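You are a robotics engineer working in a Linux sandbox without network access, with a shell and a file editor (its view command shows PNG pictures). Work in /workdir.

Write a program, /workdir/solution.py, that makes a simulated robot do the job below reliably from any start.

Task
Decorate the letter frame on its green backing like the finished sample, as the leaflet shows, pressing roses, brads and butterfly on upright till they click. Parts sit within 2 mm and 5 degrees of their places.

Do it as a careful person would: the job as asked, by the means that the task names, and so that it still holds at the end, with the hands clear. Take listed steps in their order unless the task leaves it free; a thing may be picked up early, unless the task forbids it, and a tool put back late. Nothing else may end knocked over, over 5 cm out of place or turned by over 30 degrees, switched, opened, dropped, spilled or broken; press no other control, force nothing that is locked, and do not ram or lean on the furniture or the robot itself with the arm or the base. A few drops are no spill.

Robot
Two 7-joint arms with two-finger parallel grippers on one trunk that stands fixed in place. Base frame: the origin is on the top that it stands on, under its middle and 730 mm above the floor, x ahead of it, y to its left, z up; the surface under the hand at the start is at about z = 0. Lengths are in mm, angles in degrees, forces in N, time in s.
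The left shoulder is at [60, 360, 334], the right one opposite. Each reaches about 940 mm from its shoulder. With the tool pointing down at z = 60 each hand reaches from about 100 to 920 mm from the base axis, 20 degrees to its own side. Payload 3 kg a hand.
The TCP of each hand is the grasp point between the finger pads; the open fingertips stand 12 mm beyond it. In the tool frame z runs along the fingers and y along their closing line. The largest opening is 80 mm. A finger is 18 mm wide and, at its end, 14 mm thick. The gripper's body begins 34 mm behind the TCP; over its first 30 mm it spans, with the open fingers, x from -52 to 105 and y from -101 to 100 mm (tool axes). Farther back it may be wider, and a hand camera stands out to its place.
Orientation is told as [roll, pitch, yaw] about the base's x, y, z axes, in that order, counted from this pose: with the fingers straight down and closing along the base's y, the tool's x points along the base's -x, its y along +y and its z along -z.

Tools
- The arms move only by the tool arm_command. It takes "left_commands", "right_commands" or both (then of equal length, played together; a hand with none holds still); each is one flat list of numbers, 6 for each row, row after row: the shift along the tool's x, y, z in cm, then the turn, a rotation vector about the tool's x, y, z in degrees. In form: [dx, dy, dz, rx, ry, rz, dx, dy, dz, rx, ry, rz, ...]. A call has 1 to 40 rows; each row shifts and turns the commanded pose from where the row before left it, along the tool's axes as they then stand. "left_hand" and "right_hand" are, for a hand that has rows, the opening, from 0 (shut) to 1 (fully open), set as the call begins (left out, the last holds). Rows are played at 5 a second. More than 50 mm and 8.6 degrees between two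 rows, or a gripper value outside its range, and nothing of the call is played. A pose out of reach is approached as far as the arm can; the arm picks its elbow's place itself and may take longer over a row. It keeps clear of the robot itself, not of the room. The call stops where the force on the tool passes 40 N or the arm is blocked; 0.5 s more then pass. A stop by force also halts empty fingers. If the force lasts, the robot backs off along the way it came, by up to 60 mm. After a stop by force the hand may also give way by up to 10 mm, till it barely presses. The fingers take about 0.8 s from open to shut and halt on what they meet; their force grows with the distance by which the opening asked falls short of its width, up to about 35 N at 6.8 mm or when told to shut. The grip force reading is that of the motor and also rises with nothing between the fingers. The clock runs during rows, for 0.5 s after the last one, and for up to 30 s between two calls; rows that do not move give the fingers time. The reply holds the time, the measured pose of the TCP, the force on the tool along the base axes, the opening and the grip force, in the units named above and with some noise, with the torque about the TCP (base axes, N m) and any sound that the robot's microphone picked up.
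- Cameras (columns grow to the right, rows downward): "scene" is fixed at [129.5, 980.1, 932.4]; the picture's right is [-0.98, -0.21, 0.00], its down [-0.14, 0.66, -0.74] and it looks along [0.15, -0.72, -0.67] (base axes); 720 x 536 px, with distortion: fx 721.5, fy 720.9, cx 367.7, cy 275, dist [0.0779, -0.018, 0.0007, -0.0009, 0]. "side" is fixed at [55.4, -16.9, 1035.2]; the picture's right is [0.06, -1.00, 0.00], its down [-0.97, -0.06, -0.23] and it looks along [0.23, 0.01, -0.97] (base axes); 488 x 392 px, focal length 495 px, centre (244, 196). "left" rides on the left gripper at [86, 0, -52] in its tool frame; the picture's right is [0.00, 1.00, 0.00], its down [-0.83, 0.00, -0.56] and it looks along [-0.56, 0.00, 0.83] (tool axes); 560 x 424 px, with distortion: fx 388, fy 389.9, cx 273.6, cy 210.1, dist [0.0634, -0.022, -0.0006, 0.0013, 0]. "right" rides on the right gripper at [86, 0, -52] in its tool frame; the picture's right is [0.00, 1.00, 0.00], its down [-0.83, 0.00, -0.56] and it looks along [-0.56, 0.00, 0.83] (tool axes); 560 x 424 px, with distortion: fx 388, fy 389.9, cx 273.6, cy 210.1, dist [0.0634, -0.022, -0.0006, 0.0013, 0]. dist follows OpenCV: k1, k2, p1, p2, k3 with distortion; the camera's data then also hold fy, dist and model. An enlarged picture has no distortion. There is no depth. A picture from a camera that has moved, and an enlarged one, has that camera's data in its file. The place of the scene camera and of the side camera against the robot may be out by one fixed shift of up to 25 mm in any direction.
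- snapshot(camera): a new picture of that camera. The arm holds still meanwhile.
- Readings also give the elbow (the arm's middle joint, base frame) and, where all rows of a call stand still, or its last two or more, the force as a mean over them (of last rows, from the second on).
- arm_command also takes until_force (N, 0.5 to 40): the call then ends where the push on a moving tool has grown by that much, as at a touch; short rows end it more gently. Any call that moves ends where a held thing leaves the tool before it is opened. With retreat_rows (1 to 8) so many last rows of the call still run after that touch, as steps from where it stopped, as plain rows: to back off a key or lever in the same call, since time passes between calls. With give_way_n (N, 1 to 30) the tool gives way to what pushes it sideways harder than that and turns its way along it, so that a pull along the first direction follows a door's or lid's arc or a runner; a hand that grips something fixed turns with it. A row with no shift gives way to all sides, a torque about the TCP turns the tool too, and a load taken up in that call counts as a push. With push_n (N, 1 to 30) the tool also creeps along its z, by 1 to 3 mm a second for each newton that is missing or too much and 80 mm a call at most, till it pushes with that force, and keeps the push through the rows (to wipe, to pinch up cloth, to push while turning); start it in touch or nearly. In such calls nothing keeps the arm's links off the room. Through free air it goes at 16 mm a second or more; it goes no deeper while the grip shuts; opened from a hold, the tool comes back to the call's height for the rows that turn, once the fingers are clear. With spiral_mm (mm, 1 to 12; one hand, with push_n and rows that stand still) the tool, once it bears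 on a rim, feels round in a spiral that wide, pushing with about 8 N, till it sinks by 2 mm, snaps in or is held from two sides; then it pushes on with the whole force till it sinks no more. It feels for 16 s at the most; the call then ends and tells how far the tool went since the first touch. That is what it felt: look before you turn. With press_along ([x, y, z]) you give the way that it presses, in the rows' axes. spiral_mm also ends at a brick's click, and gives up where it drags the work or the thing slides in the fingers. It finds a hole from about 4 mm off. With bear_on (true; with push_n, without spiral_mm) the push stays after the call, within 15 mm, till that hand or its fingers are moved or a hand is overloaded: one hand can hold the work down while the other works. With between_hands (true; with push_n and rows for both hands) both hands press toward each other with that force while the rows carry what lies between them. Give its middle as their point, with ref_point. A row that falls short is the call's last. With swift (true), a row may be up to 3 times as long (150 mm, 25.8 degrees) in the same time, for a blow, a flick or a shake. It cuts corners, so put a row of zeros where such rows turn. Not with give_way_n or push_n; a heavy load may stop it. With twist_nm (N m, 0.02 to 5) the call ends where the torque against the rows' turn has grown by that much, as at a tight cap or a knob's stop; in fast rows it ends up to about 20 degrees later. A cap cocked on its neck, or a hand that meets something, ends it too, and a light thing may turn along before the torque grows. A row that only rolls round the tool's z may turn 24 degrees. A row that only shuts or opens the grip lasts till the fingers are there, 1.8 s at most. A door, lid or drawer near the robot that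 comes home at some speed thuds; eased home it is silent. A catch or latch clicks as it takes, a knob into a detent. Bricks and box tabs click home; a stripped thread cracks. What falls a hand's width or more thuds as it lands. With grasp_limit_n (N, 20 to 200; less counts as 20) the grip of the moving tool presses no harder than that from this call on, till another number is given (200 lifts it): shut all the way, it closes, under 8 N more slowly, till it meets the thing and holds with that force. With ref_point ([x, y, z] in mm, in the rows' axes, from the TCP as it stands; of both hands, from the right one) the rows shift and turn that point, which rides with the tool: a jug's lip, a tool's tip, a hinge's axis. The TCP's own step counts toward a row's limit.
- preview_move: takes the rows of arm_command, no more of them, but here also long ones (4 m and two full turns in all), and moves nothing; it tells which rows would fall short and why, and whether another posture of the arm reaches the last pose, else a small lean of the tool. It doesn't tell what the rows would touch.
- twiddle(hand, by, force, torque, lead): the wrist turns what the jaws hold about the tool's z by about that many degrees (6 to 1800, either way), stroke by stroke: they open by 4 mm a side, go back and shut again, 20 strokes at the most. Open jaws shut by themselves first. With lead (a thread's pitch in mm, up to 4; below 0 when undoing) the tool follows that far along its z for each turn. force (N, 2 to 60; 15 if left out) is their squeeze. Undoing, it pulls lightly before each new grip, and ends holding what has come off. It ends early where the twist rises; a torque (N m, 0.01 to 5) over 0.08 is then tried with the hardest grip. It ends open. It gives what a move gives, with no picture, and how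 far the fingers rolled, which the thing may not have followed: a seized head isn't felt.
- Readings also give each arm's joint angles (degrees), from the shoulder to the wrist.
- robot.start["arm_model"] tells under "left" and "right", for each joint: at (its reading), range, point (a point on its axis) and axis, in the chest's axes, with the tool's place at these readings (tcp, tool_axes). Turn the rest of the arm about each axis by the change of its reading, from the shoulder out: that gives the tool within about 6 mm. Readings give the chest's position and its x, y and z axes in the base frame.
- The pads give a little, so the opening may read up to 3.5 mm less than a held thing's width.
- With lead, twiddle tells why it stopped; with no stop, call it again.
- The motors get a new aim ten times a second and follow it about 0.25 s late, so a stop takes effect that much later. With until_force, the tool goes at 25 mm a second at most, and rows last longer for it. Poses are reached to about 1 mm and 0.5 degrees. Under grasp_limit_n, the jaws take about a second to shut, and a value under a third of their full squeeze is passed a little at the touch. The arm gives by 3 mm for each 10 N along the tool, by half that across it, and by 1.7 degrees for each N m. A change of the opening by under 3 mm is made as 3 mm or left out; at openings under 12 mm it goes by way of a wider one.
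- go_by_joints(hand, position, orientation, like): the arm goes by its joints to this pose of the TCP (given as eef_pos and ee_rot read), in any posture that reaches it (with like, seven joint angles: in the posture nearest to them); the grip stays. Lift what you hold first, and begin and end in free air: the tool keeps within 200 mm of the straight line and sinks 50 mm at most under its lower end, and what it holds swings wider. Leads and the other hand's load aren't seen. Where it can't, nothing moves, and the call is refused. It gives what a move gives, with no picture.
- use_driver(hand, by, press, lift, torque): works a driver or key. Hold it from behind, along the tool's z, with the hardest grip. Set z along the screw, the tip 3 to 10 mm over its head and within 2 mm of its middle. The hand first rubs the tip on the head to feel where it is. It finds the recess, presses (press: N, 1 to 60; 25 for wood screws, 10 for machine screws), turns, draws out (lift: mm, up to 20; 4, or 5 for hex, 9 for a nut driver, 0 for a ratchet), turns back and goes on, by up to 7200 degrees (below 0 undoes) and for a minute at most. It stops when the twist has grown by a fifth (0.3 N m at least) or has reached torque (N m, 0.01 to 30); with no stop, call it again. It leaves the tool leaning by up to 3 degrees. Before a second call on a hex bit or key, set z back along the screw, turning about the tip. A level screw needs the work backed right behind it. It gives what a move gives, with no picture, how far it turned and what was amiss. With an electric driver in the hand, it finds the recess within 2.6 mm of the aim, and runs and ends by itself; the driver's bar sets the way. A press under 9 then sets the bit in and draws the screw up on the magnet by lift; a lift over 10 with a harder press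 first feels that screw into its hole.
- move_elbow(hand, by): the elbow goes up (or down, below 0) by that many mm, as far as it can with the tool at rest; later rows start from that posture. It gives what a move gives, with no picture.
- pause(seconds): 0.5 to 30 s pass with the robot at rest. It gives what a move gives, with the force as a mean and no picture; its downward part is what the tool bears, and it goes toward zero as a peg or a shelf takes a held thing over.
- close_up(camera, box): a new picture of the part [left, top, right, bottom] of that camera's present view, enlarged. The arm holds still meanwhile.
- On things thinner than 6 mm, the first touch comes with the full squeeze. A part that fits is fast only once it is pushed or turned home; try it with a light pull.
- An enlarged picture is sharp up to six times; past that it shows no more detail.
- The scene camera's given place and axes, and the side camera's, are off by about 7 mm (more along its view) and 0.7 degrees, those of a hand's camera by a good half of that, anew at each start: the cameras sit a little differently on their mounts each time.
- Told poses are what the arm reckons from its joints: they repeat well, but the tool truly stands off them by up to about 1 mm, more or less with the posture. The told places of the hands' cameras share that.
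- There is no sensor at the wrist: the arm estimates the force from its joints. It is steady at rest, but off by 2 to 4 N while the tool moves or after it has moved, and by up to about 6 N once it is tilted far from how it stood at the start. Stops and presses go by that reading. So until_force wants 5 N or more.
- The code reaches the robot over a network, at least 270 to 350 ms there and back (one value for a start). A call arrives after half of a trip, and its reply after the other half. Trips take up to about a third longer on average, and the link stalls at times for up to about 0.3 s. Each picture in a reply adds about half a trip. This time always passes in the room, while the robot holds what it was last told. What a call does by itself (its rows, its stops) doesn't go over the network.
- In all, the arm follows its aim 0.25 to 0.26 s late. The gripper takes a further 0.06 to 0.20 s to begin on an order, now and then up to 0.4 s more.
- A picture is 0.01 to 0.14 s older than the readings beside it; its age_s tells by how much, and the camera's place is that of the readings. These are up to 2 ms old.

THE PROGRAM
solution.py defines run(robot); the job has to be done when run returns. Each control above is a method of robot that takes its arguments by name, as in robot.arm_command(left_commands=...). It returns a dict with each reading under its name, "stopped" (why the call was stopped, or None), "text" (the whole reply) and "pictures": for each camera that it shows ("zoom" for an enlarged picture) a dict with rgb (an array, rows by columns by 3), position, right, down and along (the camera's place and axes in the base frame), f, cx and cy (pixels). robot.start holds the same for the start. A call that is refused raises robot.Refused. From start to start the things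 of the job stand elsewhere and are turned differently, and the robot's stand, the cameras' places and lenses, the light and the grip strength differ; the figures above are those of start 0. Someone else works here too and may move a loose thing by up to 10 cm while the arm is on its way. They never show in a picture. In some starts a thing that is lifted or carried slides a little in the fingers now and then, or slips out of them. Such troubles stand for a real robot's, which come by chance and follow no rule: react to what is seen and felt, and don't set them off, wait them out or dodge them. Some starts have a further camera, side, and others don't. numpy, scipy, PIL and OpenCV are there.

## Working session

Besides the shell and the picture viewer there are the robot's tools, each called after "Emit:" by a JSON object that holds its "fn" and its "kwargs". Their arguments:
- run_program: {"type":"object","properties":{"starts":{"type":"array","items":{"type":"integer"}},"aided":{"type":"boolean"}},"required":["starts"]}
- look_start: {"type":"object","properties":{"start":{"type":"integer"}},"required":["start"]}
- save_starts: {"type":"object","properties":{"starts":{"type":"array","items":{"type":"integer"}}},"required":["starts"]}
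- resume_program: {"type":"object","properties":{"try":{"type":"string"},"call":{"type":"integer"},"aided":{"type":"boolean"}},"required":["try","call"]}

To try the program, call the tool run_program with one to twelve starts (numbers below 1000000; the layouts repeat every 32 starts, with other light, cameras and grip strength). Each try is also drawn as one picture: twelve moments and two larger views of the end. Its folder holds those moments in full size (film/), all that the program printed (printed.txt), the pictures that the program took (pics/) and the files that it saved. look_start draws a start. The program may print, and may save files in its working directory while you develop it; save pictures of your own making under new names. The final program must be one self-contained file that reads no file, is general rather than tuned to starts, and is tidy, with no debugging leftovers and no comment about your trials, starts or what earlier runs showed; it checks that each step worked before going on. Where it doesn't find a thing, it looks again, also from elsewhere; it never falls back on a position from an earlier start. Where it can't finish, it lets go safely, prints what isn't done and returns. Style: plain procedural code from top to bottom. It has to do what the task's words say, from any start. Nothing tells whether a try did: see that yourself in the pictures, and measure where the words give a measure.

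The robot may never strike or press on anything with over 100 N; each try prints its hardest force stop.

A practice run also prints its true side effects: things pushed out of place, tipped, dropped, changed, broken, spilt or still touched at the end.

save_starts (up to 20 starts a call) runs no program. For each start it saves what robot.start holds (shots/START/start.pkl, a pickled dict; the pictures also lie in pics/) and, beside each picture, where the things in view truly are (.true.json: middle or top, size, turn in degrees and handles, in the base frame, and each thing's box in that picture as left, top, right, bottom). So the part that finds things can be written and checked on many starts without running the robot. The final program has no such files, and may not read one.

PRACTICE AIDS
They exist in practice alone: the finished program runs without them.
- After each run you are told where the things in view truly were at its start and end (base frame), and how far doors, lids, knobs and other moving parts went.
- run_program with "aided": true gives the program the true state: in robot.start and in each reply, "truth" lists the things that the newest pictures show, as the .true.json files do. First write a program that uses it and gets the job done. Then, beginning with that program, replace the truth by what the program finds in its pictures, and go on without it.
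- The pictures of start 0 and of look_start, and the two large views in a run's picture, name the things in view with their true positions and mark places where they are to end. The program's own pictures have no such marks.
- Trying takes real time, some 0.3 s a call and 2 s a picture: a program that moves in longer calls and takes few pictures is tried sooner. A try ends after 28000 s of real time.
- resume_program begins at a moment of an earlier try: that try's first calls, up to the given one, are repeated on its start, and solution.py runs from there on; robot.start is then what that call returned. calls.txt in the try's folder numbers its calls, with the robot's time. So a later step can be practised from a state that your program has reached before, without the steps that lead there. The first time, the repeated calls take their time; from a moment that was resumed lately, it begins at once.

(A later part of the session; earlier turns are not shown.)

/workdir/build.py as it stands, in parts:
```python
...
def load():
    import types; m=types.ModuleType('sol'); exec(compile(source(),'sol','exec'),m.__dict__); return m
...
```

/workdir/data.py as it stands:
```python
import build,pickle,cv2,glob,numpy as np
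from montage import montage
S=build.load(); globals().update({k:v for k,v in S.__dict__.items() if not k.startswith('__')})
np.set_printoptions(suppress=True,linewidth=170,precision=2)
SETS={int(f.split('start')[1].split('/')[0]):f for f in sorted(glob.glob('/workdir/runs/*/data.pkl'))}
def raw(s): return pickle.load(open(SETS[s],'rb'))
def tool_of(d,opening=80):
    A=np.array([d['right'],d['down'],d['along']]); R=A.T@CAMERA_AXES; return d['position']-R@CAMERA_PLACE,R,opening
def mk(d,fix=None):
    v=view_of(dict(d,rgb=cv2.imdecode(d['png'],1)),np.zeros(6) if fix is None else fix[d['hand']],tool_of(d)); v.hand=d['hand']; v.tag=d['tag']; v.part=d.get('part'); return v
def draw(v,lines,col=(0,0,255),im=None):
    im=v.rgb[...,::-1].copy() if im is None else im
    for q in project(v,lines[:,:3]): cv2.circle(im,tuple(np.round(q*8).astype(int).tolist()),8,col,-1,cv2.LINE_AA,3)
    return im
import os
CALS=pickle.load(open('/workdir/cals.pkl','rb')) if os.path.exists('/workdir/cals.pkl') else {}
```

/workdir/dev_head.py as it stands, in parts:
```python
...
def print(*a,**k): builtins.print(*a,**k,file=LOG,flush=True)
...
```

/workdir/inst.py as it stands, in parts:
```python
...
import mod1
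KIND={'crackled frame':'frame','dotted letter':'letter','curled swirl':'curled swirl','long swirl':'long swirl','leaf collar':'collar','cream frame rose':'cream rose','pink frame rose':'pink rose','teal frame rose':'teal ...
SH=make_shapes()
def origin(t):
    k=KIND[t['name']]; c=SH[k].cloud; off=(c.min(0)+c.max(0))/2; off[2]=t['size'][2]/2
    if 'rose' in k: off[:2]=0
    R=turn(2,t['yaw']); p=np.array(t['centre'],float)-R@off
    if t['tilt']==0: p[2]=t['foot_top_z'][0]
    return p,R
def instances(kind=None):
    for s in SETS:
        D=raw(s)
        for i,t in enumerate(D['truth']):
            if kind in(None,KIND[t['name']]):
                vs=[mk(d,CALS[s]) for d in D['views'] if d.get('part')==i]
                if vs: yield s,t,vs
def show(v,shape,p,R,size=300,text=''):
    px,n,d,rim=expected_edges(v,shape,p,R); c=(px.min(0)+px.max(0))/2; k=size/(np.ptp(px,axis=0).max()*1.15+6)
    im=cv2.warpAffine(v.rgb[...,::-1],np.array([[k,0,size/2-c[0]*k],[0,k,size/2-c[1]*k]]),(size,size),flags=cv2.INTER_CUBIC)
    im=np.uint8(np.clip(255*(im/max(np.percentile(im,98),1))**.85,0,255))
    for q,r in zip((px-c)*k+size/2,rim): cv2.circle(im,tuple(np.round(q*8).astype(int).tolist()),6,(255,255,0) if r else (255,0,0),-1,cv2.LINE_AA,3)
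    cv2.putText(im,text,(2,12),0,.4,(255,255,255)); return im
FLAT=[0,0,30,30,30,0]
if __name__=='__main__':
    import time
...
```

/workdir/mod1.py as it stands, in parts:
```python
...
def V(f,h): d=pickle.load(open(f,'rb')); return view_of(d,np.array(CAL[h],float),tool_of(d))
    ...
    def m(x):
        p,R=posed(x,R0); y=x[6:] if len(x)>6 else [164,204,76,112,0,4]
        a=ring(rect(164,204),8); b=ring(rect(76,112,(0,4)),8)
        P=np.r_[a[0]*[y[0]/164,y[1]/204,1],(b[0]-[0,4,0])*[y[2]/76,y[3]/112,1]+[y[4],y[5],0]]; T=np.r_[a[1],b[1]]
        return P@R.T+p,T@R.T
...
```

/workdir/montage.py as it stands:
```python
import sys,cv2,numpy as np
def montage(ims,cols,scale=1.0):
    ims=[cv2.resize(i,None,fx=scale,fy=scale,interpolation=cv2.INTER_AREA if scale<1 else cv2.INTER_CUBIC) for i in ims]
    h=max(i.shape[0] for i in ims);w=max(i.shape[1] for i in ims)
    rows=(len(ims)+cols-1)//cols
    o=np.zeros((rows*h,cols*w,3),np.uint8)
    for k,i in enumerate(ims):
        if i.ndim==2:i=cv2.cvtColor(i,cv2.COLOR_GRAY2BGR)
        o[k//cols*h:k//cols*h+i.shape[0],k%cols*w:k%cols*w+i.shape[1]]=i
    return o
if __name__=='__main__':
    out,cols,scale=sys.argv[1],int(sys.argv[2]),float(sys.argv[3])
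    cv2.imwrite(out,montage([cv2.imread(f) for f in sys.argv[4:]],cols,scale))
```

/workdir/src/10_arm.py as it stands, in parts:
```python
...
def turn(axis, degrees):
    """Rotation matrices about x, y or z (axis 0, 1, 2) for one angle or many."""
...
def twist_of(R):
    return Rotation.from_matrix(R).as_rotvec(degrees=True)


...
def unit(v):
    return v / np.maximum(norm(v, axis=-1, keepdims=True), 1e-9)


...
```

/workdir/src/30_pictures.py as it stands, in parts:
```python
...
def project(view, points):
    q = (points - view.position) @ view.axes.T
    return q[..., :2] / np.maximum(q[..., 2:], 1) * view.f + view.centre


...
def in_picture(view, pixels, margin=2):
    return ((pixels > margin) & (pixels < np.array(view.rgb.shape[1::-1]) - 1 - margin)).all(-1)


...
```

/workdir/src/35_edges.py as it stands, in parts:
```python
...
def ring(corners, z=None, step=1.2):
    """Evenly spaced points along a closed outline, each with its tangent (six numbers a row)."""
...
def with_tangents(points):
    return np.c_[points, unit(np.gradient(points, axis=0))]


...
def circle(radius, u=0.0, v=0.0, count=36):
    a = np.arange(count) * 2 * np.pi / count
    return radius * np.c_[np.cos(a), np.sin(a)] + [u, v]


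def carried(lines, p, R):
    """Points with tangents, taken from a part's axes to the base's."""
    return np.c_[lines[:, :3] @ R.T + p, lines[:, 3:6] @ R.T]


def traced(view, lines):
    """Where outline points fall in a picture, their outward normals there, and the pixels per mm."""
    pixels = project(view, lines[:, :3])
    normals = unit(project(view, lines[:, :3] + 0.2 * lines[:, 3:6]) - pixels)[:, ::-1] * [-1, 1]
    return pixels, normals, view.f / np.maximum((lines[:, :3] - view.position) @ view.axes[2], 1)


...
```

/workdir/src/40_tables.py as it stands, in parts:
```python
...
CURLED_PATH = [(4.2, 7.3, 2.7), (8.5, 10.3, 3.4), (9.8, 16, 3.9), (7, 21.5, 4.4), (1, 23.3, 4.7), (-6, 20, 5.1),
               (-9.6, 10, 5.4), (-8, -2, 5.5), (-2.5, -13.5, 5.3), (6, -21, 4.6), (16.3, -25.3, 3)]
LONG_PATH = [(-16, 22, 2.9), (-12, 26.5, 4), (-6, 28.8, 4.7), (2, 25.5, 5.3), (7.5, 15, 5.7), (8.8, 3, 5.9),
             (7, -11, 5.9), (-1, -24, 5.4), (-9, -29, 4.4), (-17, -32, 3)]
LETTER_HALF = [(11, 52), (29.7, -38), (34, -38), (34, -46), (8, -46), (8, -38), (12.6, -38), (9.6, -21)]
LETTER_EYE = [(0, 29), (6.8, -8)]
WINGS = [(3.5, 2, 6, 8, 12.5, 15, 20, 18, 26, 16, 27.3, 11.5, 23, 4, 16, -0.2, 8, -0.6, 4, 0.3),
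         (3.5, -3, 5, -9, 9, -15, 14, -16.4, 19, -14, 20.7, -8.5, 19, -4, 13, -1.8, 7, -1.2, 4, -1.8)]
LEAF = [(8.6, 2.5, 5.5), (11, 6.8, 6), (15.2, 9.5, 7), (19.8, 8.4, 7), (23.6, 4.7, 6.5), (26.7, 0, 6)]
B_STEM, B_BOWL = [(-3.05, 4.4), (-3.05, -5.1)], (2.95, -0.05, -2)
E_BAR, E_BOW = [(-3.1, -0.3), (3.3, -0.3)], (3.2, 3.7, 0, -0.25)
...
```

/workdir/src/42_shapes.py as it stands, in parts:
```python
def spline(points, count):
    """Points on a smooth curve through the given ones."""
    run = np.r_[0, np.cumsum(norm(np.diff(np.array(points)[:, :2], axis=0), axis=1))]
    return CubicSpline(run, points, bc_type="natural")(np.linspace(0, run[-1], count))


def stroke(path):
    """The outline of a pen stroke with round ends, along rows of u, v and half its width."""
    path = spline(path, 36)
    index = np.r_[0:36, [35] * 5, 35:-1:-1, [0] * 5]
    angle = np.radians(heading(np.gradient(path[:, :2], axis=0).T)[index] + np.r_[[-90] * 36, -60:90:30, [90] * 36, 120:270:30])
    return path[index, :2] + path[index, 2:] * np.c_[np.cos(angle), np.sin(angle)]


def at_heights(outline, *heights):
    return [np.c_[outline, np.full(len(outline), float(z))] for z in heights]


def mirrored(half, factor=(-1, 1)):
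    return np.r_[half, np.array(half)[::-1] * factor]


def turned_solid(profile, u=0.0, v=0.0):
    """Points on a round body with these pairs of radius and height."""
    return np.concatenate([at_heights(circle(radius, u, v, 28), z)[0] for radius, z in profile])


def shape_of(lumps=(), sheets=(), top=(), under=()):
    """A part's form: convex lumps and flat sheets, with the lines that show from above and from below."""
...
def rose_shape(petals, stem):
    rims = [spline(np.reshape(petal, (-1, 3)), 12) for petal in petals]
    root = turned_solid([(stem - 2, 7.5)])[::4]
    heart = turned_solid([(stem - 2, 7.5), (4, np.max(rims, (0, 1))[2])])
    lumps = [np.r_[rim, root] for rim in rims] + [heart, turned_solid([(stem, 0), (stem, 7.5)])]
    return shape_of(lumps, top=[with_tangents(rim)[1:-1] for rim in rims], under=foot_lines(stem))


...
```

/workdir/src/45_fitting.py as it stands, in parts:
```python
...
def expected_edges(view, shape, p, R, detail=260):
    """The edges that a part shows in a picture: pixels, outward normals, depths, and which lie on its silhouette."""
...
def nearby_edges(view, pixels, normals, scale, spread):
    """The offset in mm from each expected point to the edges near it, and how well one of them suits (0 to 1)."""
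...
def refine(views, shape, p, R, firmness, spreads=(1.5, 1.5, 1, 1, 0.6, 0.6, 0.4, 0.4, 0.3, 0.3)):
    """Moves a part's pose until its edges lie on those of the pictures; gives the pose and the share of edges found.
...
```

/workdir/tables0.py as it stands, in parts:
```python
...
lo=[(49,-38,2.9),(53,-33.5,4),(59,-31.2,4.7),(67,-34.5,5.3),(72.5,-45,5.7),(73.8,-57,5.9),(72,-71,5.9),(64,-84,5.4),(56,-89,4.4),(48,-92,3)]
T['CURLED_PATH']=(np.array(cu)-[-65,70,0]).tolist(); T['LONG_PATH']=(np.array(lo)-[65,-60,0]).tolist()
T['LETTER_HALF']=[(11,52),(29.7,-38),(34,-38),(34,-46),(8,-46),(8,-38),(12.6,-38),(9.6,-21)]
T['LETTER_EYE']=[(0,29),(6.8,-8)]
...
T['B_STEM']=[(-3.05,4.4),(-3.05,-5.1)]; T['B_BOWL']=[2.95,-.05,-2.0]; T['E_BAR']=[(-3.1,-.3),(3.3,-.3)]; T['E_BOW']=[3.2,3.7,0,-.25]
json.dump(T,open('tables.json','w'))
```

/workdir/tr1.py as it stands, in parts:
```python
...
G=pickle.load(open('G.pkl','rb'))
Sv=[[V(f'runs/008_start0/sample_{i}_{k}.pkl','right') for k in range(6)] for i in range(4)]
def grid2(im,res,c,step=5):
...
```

View /workdir/v/a.png

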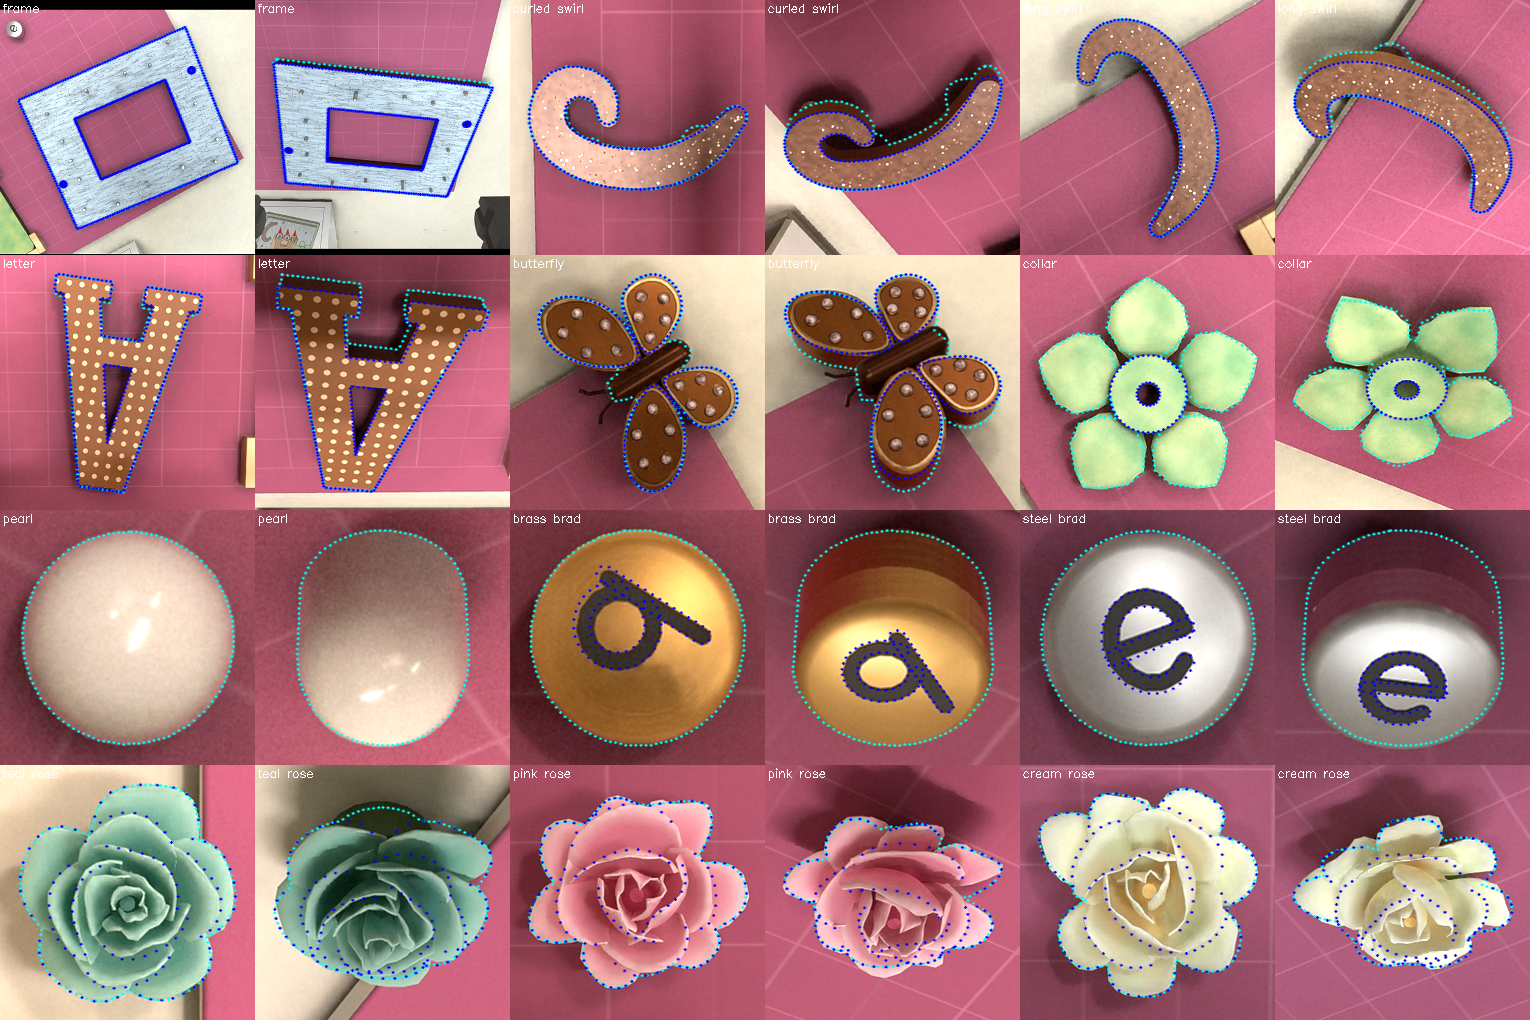

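```bash
cd /workdir && cat > ba.py <<'E'
from inst import *
import json,sys,os
from scipy.spatial import cKDTree
G=pickle.load(open('G.pkl','rb'))
Sv=[[mod1.V(f'runs/008_start0/sample_{i}_{k}.pkl','right') for k in range(6)] for i in range(4)]
for vs in Sv:
    for v in vs: v.grain=0.008+1.5*np.median(norm(v.slopes[0],axis=2))
SEATS={'curled swirl':[(-65,70,8)],'long swirl':[(65,-60,8)],'letter':[(0,0,0)],'butterfly':[(0,81,8)],'collar':[],'pearl':[(47,89,8),(70,78,8)],'brass brad':[(-20,-75,8)],'steel brad':[(4,-75,8),(28,-75,8)],'teal rose':[(-62,21,8),(63,-5,8),(-55,-78,8)],'pink rose':[(60,40,16)],'cream rose':[(-60,-26,16)]}
def obs(k):
    O=[]
    for seat in SEATS[k]:
        for i in range(4):
            p,R=G['sample'][i]; q=p+R@seat
            vs=[v for v in Sv[i] if in_picture(v,project(v,SH[k].cloud@R.T+q)).mean()>.3]
            O.append(dict(vs=vs,p=q,R=R,fixed=True))
    for s,t,vs in instances(k):
        if t['tilt']==0:
            for v in vs:
                p,R=origin(t); O.append(dict(vs=[v],p=p,R=R,fixed=False,truth=(p,R),s=s))
    return O
def poses(O,sh,sp=(1.5,1,1,.6,.6,.4,.4,.3,.3)):
    for o in O:
        if o['fixed']: o['sc']=refine(o['vs'],sh,o['p'],o['R'],[1e3]*6,(.3,))[2]
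        else: o['p'],o['R'],o['sc']=refine(o['vs'],sh,o['p'],o['R'],FLAT,sp)
    return np.mean([o['sc'] for o in O if o['fixed']] or [0]).round(3),np.mean([o['sc'] for o in O if not o['fixed']]).round(3)
def adjust(O,make,x,spreads,reg=.5,h=.25,marks_only=False):
    x0=x.copy()
    for sp in spreads:
        sh=make(x); poses(O,sh,(sp,sp)); shs=[make(x+h*e) for e in np.eye(len(x))]
        H=np.diag(np.ones(len(x))*np.square(reg)); g=H@(x0-x)
        for o in O:
            J=[];r=[];w=[];Jp=[]
            for v in o['vs']:
                def E(s):
                    if not marks_only: return expected_edges(v,s,o['p'],o['R'],400)
                    a,b,c=traced(v,carried(s.top,o['p'],o['R'])); return a,b,v.f/c,np.zeros(len(a),bool)
                px,n,d,rim=E(sh); sc=v.f/d; off,worth=nearby_edges(v,px,n,sc,sp); cols=[]
                for s2 in shs:
                    p2,n2,_,r2=E(s2); dd=np.zeros(len(px))
                    for m,m2 in((rim,r2),(~rim,~r2)):
                        if m.any():
                            j=np.arange(m.sum()) if marks_only else cKDTree(np.c_[p2[m2],8*n2[m2]]).query(np.c_[px[m],8*n[m]])[1]
                            dd[m]=((p2[m2][j]-px[m])*unit(n[m]+n2[m2][j])).sum(1)/sc[m]
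                    cols.append(np.clip(dd/h,-2,2))
                J.append(np.array(cols).T); r.append(off); w.append(worth/(worth+.25)*in_picture(v,px)); c=px-px.mean(0); Jp.append(np.c_[n,(c[:,0]*n[:,1]-c[:,1]*n[:,0])/100])
            J,r,w,Jp=map(np.concatenate,(J,r,w,Jp))
            if not o['fixed']:
                P=Jp@np.linalg.solve(Jp.T*w@Jp+1e-3*np.eye(3),Jp.T*w); J=J-P@J; r=r-P@r
            H+=J.T*w@J; g+=J.T*w@r
        x=x+np.linalg.solve(H+np.eye(len(x)),g)
    return x
def save(**k):
    T=json.load(open('tables.json')); T.update({a:np.round(b,2).tolist() for a,b in k.items()}); json.dump(T,open('tables.json','w'))
def report(O): 
    print('  vs truth yaw',np.round([twist_of(o['R']@o['truth'][1].T)[2] for o in O if not o['fixed']],1))
    print('  sample free',[np.r_[(lambda r:np.r_[(r[0]-o['p'])@o['R'],twist_of(o['R'].T@r[1])[2]])(refine(o['vs'],SHP,o['p'],o['R'],[.01,.01,.01,.01,.01,.01],(.4,.4,.3,.3)))].round(1).tolist() for o in O if o['fixed']][:1]) if 0 else 0
if __name__=='__main__':
  for k in sys.argv[1:]:
    name=k.upper()+'_PETALS'; k+=' rose'; O=obs(k); P=np.array(json.load(open('tables.json'))[name]).reshape(-1,5,3)
    def make(x): return SimpleNamespace(top=np.concatenate([with_tangents(spline(r,12))[1:-1] for r in x.reshape(-1,5,3)]),**{a:b for a,b in vars(SH[k]).items() if a!='top'})
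    print(k,poses(O,SH[k],(3,2,1.5,1,1,.6,.6,.4)))
    for it in range(4):
        for i in range(len(P)):
            best=[]
            for dz in np.arange(-3,3.1,.5):
              for sl in(-2,-1,0,1,2):
                for bow in (-1.5,0,1.5):
                    Q=P[i].copy(); Q[:,2]+=dz+sl*np.linspace(-1,1,5)+bow*np.array([-1,.3,.7,.3,-1]); best.append(Q)
            L=np.concatenate([with_tangents(spline(Q,12))[1:-1] for Q in best]); tot=0
            for o in O:
                for v in o['vs']:
                    a,b,c=traced(v,carried(L,o['p'],o['R'])); tot=tot+nearby_edges(v,a,b,c,.45)[1].reshape(len(best),-1).mean(1)*(2 if o['fixed'] else 1)
            P[i]=best[np.argmax(tot-.15*abs(np.array(best)[:,:,2]-P[i][:,2]).mean(1))]
        SH[k]=rose_shape(P,7.3); print(poses(O,SH[k]))
        if it>=1: P=adjust(O,make,P.ravel(),(.5,.4,.3),.7,.05,True).reshape(-1,5,3); SH[k]=rose_shape(P,7.3); print(' ',poses(O,SH[k]))
    print(P[:,:,2].round(1).tolist()); report(O); save(**{name:P.reshape(-1,15)})
    cv2.imwrite(f'v/{k[:4]}.png',montage([show(o['vs'][0],SH[k],o['p'],o['R'],255) for o in O if not o['fixed'] and o['vs'][0].tag=='side'][:4]+[show(o['vs'][0],SH[k],o['p'],o['R'],255) for o in O[1:3]],6))
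E
(time python3 ba.py teal pink cream) 2>&1 | tail -50; python3 montage.py v/a.png 1 1 v/teal.png v/pink.png v/crea.png
```

```text
teal rose (np.float64(0.442), np.float64(0.789))
(np.float64(0.529), np.float64(0.752))
(np.float64(0.552), np.float64(0.756))
  (np.float64(0.667), np.float64(0.897))
(np.float64(0.668), np.float64(0.897))
  (np.float64(0.675), np.float64(0.902))
(np.float64(0.679), np.float64(0.9))
  (np.float64(0.679), np.float64(0.904))
[[12.1, 12.9, 12.6, 11.6, 10.0], [11.5, 11.8, 10.9, 9.1, 9.3], [10.5, 11.9, 11.2, 12.1, 10.3], [13.5, 12.8, 11.9, 10.9, 10.0], [11.1, 10.8, 11.1, 11.5, 10.1], [11.9, 13.7, 15.0, 14.6, 13.7], [13.2, 15.4, 15.4, 14.1, 11.3], [13.5, 16.0, 16.0, 15.7, 13.3], [14.3, 14.8, 14.2, 13.3, 10.1], [13.5, 16.6, 18.2, 17.2, 14.4], [13.3, 15.3, 16.9, 16.7, 15.6], [15.6, 17.2, 17.6, 16.5, 14.8]]
  vs truth yaw [ 0.1 -0.6 -0.2  0.3  0.2 -0.3 -0.1 -0.3 -0.2 -0.3  0.1 -0.4 -0.6  0.3  0.7  0.1  0.1  0.3  0.6 -0.1  0.1 -0.  -0.1 -0.2 -0.2  0.2 -0.2 -0.  -0.1]
pink rose (np.float64(0.498), np.float64(0.715))
(np.float64(0.579), np.float64(0.669))
(np.float64(0.587), np.float64(0.675))
  (np.float64(0.74), np.float64(0.826))
(np.float64(0.742), np.float64(0.824))
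  (np.float64(0.746), np.float64(0.834))
(np.float64(0.746), np.float64(0.834))
  (np.float64(0.749), np.float64(0.839))
[[10.8, 11.6, 11.7, 11.1, 11.0], [10.5, 11.9, 12.1, 10.6, 8.2], [10.3, 11.4, 11.2, 9.7, 7.4], [12.2, 12.5, 12.1, 11.2, 11.2], [13.4, 13.7, 11.8, 11.3, 10.0], [11.1, 11.9, 11.4, 10.1, 7.6], [10.5, 11.3, 12.4, 10.8, 8.9], [13.3, 15.9, 16.3, 14.7, 12.9], [15.4, 15.4, 15.7, 14.1, 13.4], [13.8, 16.0, 17.6, 16.5, 14.9], [13.2, 15.3, 17.1, 15.9, 13.7], [16.9, 18.5, 18.8, 18.3, 17.1], [14.3, 17.3, 19.2, 19.3, 17.6], [15.1, 12.8, 13.7, 13.5, 14.9]]
  vs truth yaw [-0.6 -0.4 -0.2  0.  -0.4  0.   0.3 -0.2 -0.2 -0.3 -0.3]
cream rose (np.float64(0.446), np.float64(0.658))
(np.float64(0.585), np.float64(0.656))
(np.float64(0.608), np.float64(0.663))
  (np.float64(0.747), np.float64(0.797))
(np.float64(0.751), np.float64(0.793))
  (np.float64(0.774), np.float64(0.817))
(np.float64(0.774), np.float64(0.817))
  (np.float64(0.776), np.float64(0.819))
[[14.0, 12.9, 12.2, 10.7, 9.6], [11.3, 14.4, 15.3, 12.9, 9.2], [11.6, 13.7, 12.7, 10.9, 8.7], [14.7, 13.3, 13.2, 13.1, 11.0], [10.9, 12.7, 13.4, 11.5, 9.2], [12.4, 12.5, 12.3, 13.3, 12.0], [13.5, 12.8, 10.9, 10.2, 8.8], [13.8, 14.6, 14.6, 13.8, 11.6], [18.4, 18.1, 17.2, 15.3, 12.2], [14.5, 17.2, 18.5, 17.6, 15.4], [13.3, 14.8, 16.6, 16.4, 13.4], [20.1, 21.2, 22.9, 23.1, 22.2], [19.2, 19.1, 18.3, 18.6, 19.5], [14.8, 14.2, 15.4, 17.1, 20.7]]
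  vs truth yaw [ 0.2  0.5 -0.2 -0.1  0.   0.1  0.2 -0.1]

real	0m50.389s
user	1m3.551s
sys	0m0.631s
```

View /workdir/v/a.png

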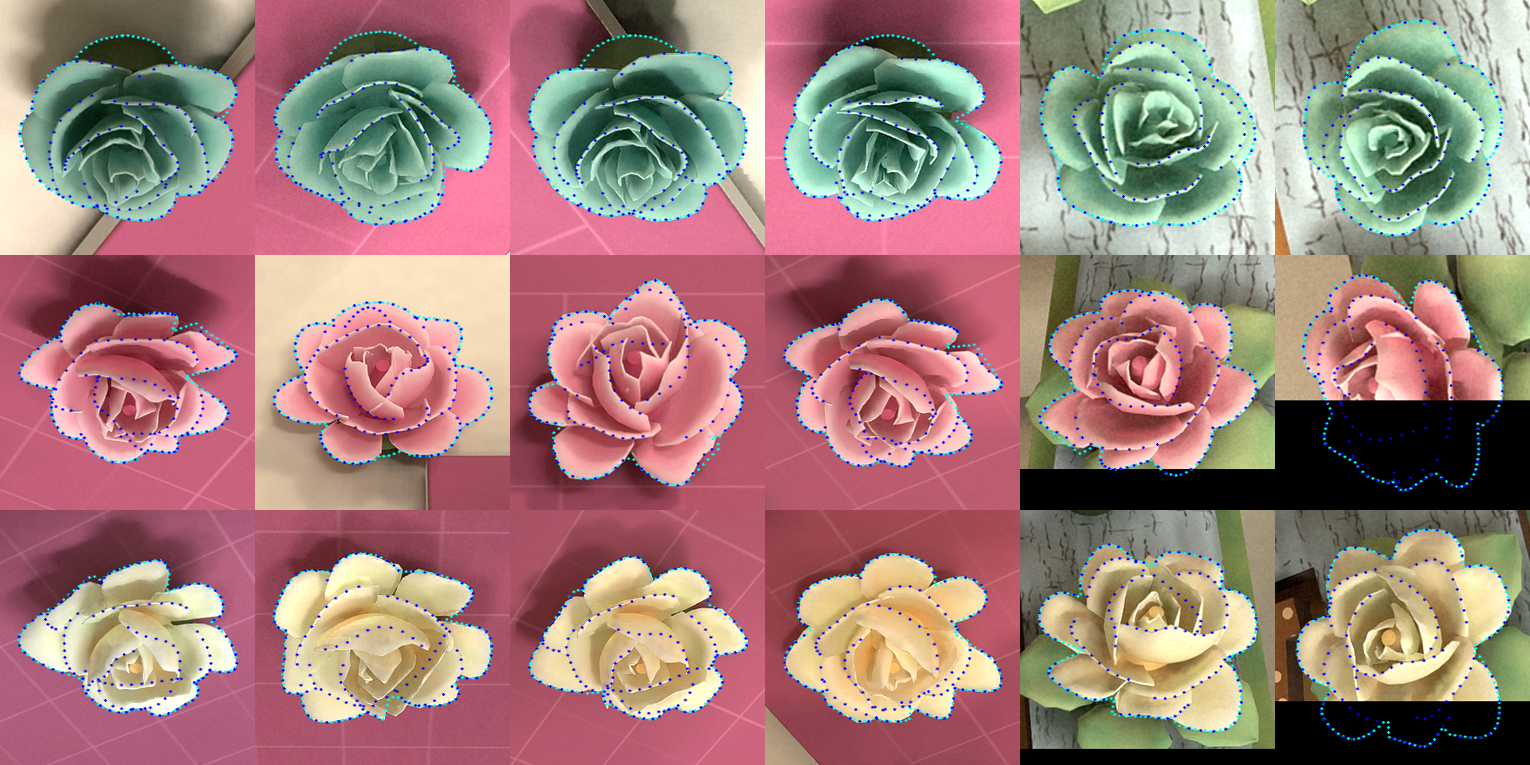

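```bash
cd /workdir && python3 mktab.py && cat > ba2.py <<'E'
from ba import *
T=json.load(open('tables.json')); ims=[]
for k,fix in(('pink',{13:[17,19,19.5,19.5,18]}),('cream',{12:[20,22,22.5,22.5,21],13:[20,22,22.5,22.5,21]})):
    name=k.upper()+'_PETALS'; k+=' rose'; O=obs(k); P=np.array(T[name]).reshape(-1,5,3); poses(O,SH[k],(3,2,1.5,1,1,.6,.6,.4))
    def make(x): return SimpleNamespace(top=np.concatenate([with_tangents(spline(r,12))[1:-1] for r in x.reshape(-1,5,3)]),**{a:b for a,b in vars(SH[k]).items() if a!='top'})
    P0=np.array(eval(open('tables0.py').read().split("T=dict(")[0].split('\n')[0] and 'None') or 0)
    import runpy,io
    src=open('tables0.py').read().replace("json.dump(T,open('tables.json','w'))",""); g={}; exec(src,g); P0=np.array(g['T'][name]).reshape(-1,5,3)
    for i,z in fix.items():
        best=[]
        for dz in np.arange(-2.5,2.6,.5):
          for sl in(-2,-1,0,1,2):
            for bow in (-1.5,0,1.5):
                Q=P0[i].copy(); Q[:,:2]=Q[:,:2]*.97+np.median(P[:7,:,:2]-P0[:7,:,:2],(0,1)); Q[:,2]=np.array(z)+dz+sl*np.linspace(-1,1,5)+bow*np.array([-1,.3,.7,.3,-1]); best.append(Q)
        L=np.concatenate([with_tangents(spline(Q,12))[1:-1] for Q in best]); tot=0
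        for o in O:
            for v in o['vs']:
                a,b,c=traced(v,carried(L,o['p'],o['R'])); tot=tot+nearby_edges(v,a,b,c,.45)[1].reshape(len(best),-1).mean(1)
        P[i]=best[np.argmax(tot)]
    P=adjust(O,make,P.ravel(),(.5,.4,.3,.3),.7,.05,True).reshape(-1,5,3); SH[k]=rose_shape(P,7.3); print(poses(O,SH[k]),P[-3:,:,2].round(1).tolist()); save(**{name:P.reshape(-1,15)})
def go(k,make,x,reg=.7,sp=(.8,.5,.4,.3,.3)):
    O=obs(k); x=np.array(x,float); print(k,poses(O,make(x),(3,2,1.5,1,1,.6,.6,.4))); x=adjust(O,make,x,sp,reg); sh=make(x); print('  ',poses(O,sh),x.round(2).tolist()); report(O)
    ims.extend([show(o['vs'][0],sh,o['p'],o['R'],255,k) for o in O if not o['fixed'] and o['vs'][0].tag=='side'][1:4]); return x
def swirl(sock):
    def m(x):
        o=stroke(x[3:].reshape(-1,3)); return shape_of([turned_solid([(x[2],0),(x[2],6)],*s) for s in sock],at_heights(o,x[0],(x[0]+x[1])/2,x[1]),[ring(o,x[1])])
    return m
save(CURLED_PATH=go('curled swirl',swirl([(-9,8),(6,-20)]),np.r_[6,10,5.3,np.ravel(T['CURLED_PATH'])])[3:].reshape(-1,3))
save(LONG_PATH=go('long swirl',swirl([(7.5,15),(-2,-24)]),np.r_[6,10,5.3,np.ravel(T['LONG_PATH'])])[3:].reshape(-1,3))
def m(x):
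    l=mirrored(x[2:18].reshape(-1,2)); e=mirrored([(0,x[18]),x[19:21]])[1:]
    return shape_of([turned_solid([(5,0),(5,6)],*f) for f in [(0,36),(-19,-33),(19,-38)]],at_heights(np.r_[l,l[:1],e,e[:1]],x[0],10,x[1]),[ring(l,x[1],2),ring(e,x[1],2)])
x=go('letter',m,np.r_[6,14,np.ravel(T['LETTER_HALF']),29,6.8,-8]); save(LETTER_HALF=x[2:18].reshape(-1,2),LETTER_EYE=[(0,x[18]),x[19:21]])
def m(x):
    W=[spline(w.reshape(-1,2),32)*(s,1) for w in x[6:].reshape(2,-1) for s in(1,-1)]; body=stroke([(0,x[3],3.4),(0,x[4],3.4)])[::3]
    return shape_of([np.concatenate(at_heights(o,x[0],x[1])) for o in W]+[np.concatenate(at_heights(body,8,x[5]))]+[turned_solid([(x[2],0),(x[2],6)])],top=[ring(w,x[1]) for w in W])
x=go('butterfly',m,np.r_[5.5,12,8.2,-8.5,8.7,12,np.ravel(T['WINGS'])]); save(WINGS=x[6:].reshape(2,-1))
def m(x): return shape_of([mirrored(x[3:].reshape(-1,3),(1,-1,1))@turn(2,72*i).T for i in range(5)]+[turned_solid([(8,0),(x[0],x[1])])],top=[ring(circle(x[0]),x[1]),ring(circle(x[2]),x[1],.8)])
x=go('collar',m,np.r_[8.9,8,2.65,np.ravel(T['LEAF'])],np.r_[.7,50,[.7]*19]); save(LEAF=x[3:].reshape(-1,3))
def brad(x,strokes):
    body=turned_solid([(x[0],0),(x[0],4.3),(x[0],x[1]),(x[2],9.8),(7,10.5),(4,10.9)]); return shape_of([body],top=[ring(stroke(np.c_[p,[x[3]]*len(p)]),x[4],.7) for p in strokes])
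x=go('brass brad',lambda x:brad(x,[x[5:9].reshape(2,2),circle(*x[9:12],12)[np.r_[7:12,0:6]]]),np.r_[9,8.6,8.4,.68,10.9,np.ravel(T['B_STEM']),T['B_BOWL']],sp=(.5,.3,.25,.2,.2)); save(B_STEM=x[5:9].reshape(2,2),B_BOWL=x[9:12])
def m(x):
    b=np.radians(np.linspace(-5,312+10*x[13],12)); return brad(x,[x[5:9].reshape(2,2),np.c_[np.cos(b),np.sin(b)]*x[9:11]+x[11:13]])
x=go('steel brad',m,np.r_[9,8.6,8.4,.68,10.9,np.ravel(T['E_BAR']),T['E_BOW'],0],sp=(.5,.3,.25,.2,.2)); save(E_BAR=x[5:9].reshape(2,2),E_BOW=x[9:13])
go('pearl',lambda x:shape_of([turned_solid([(x[0],0),(x[0],4)]+[(x[0]*np.cos(a),x[1]+x[2]*np.sin(a)) for a in np.linspace(0,1.5,8)])]),[7,8,7])
cv2.imwrite('v/a.png',montage(ims,6))
E
(time python3 ba2.py) 2>&1 | sed 's/np.float64//g' | tail -50
```

```text
((0.746), (0.845)) [[16.9, 18.6, 18.7, 18.2, 17.2], [14.2, 17.4, 19.4, 19.5, 17.4], [16.5, 19.2, 20.0, 20.4, 19.3]]
((0.78), (0.827)) [[20.2, 21.2, 22.9, 23.1, 22.2], [19.6, 20.6, 20.5, 19.5, 17.1], [18.5, 19.2, 20.2, 22.0, 23.2]]
curled swirl ((0.497), (0.751))
   ((0.811), (0.89)) [5.67, 10.01, 4.69, 3.94, 7.11, 2.55, 8.62, 9.91, 3.24, 10.29, 15.38, 3.89, 7.05, 21.75, 4.47, 0.9, 23.29, 4.7, -6.18, 19.66, 5.0, -9.07, 9.7, 5.37, -7.18, -2.25, 5.39, -1.57, -13.3, 5.47, 6.18, -20.63, 5.49, 16.08, -24.91, 3.07]
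  vs truth yaw [1.1 1.6 0.8 1.2 0.8 0.9 1.2 1.4 1.2 1.9]
long swirl ((0.533), (0.73))
   ((0.76), (0.827)) [5.66, 10.01, 4.81, -15.85, 21.89, 2.99, -11.71, 26.52, 3.86, -6.23, 28.89, 4.6, 2.45, 25.69, 5.27, 8.18, 15.33, 5.82, 8.9, 3.01, 5.95, 6.42, -10.99, 5.93, -1.33, -23.55, 5.65, -9.08, -28.96, 4.58, -17.02, -31.9, 2.84]
  vs truth yaw [-0.2 -0.4 -0.1 -0.9 -1.  -1.8]
letter ((0.632), (0.66))
   ((0.707), (0.822)) [6.15, 13.37, 10.83, 51.64, 29.76, -37.64, 33.73, -37.65, 34.04, -45.52, 8.1, -45.61, 7.99, -37.68, 12.37, -37.75, 9.2, -20.72, 29.4, 6.89, -8.04]
  vs truth yaw [-0.1 -0.1  0.2 -0.  -0.   0.  -0.1 -0.2  0.3  0.3 -0.  -0.1]
butterfly ((0.695), (0.723))
   ((0.733), (0.76)) [4.88, 11.71, 8.15, -8.76, 8.84, 12.75, 3.43, 2.37, 6.09, 8.27, 12.81, 14.94, 20.2, 17.48, 25.79, 15.54, 26.86, 11.77, 23.24, 4.26, 15.92, -0.04, 7.9, -0.63, 4.15, 0.4, 3.29, -2.95, 5.12, -8.8, 9.23, -14.44, 13.96, -15.83, 18.91, -13.0, 20.21, -8.62, 18.78, -4.34, 12.89, -2.52, 7.36, -1.26, 4.33, -1.85]
  vs truth yaw [ 0.3 -0.5 -0.  -0.2  0.5  0.8 -0.2 -0.4]
collar ((0.0), (0.79))
   ((0.0), (0.91)) [8.93, 8.0, 2.53, 8.33, 3.14, 5.5, 9.97, 6.71, 6.49, 15.07, 9.3, 8.21, 19.83, 8.25, 8.18, 23.98, 4.51, 6.72, 26.78, 0.44, 5.56]
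  vs truth yaw [-0.1 -0.5 -0.4  0.1 -0.  -0.1 -0.1 -0.4 -0.4 -0.1 -0.2 -0.3 -0.2 -0.1 -0.1  0.5  0.5 -0.7 -0.6 -0.5 -0.5]
brass brad ((0.689), (0.858))
   ((0.824), (0.9)) [8.87, 8.75, 8.93, 0.76, 11.24, -2.93, 4.52, -2.87, -4.59, 2.82, 0.02, -1.76]
  vs truth yaw [-0.2 -0.6 -0.1 -0.5 -0.7 -1.   0.  -0. ]
steel brad ((0.635), (0.82))
   ((0.79), (0.874)) [8.91, 8.66, 8.94, 0.72, 11.23, -3.11, 0.04, 3.04, -0.06, 3.12, 3.61, 0.0, 0.01, 0.19]
  vs truth yaw [ 0.6  0.4 -0.8  0.3 -0.2  2.3  0.2  0.8  0.5 -0.5  1.7 -0.2  1.8  1.9 -0.9  0.3 -1.8  1.1  0.1]
pearl ((0.75), (0.905))
   ((0.798), (0.899)) [7.0, 8.32, 7.49]
  vs truth yaw [-1.1  1.2  3.3  4.   2.8 -5.3]

real	0m26.302s
user	0m40.336s
sys	0m0.938s
```

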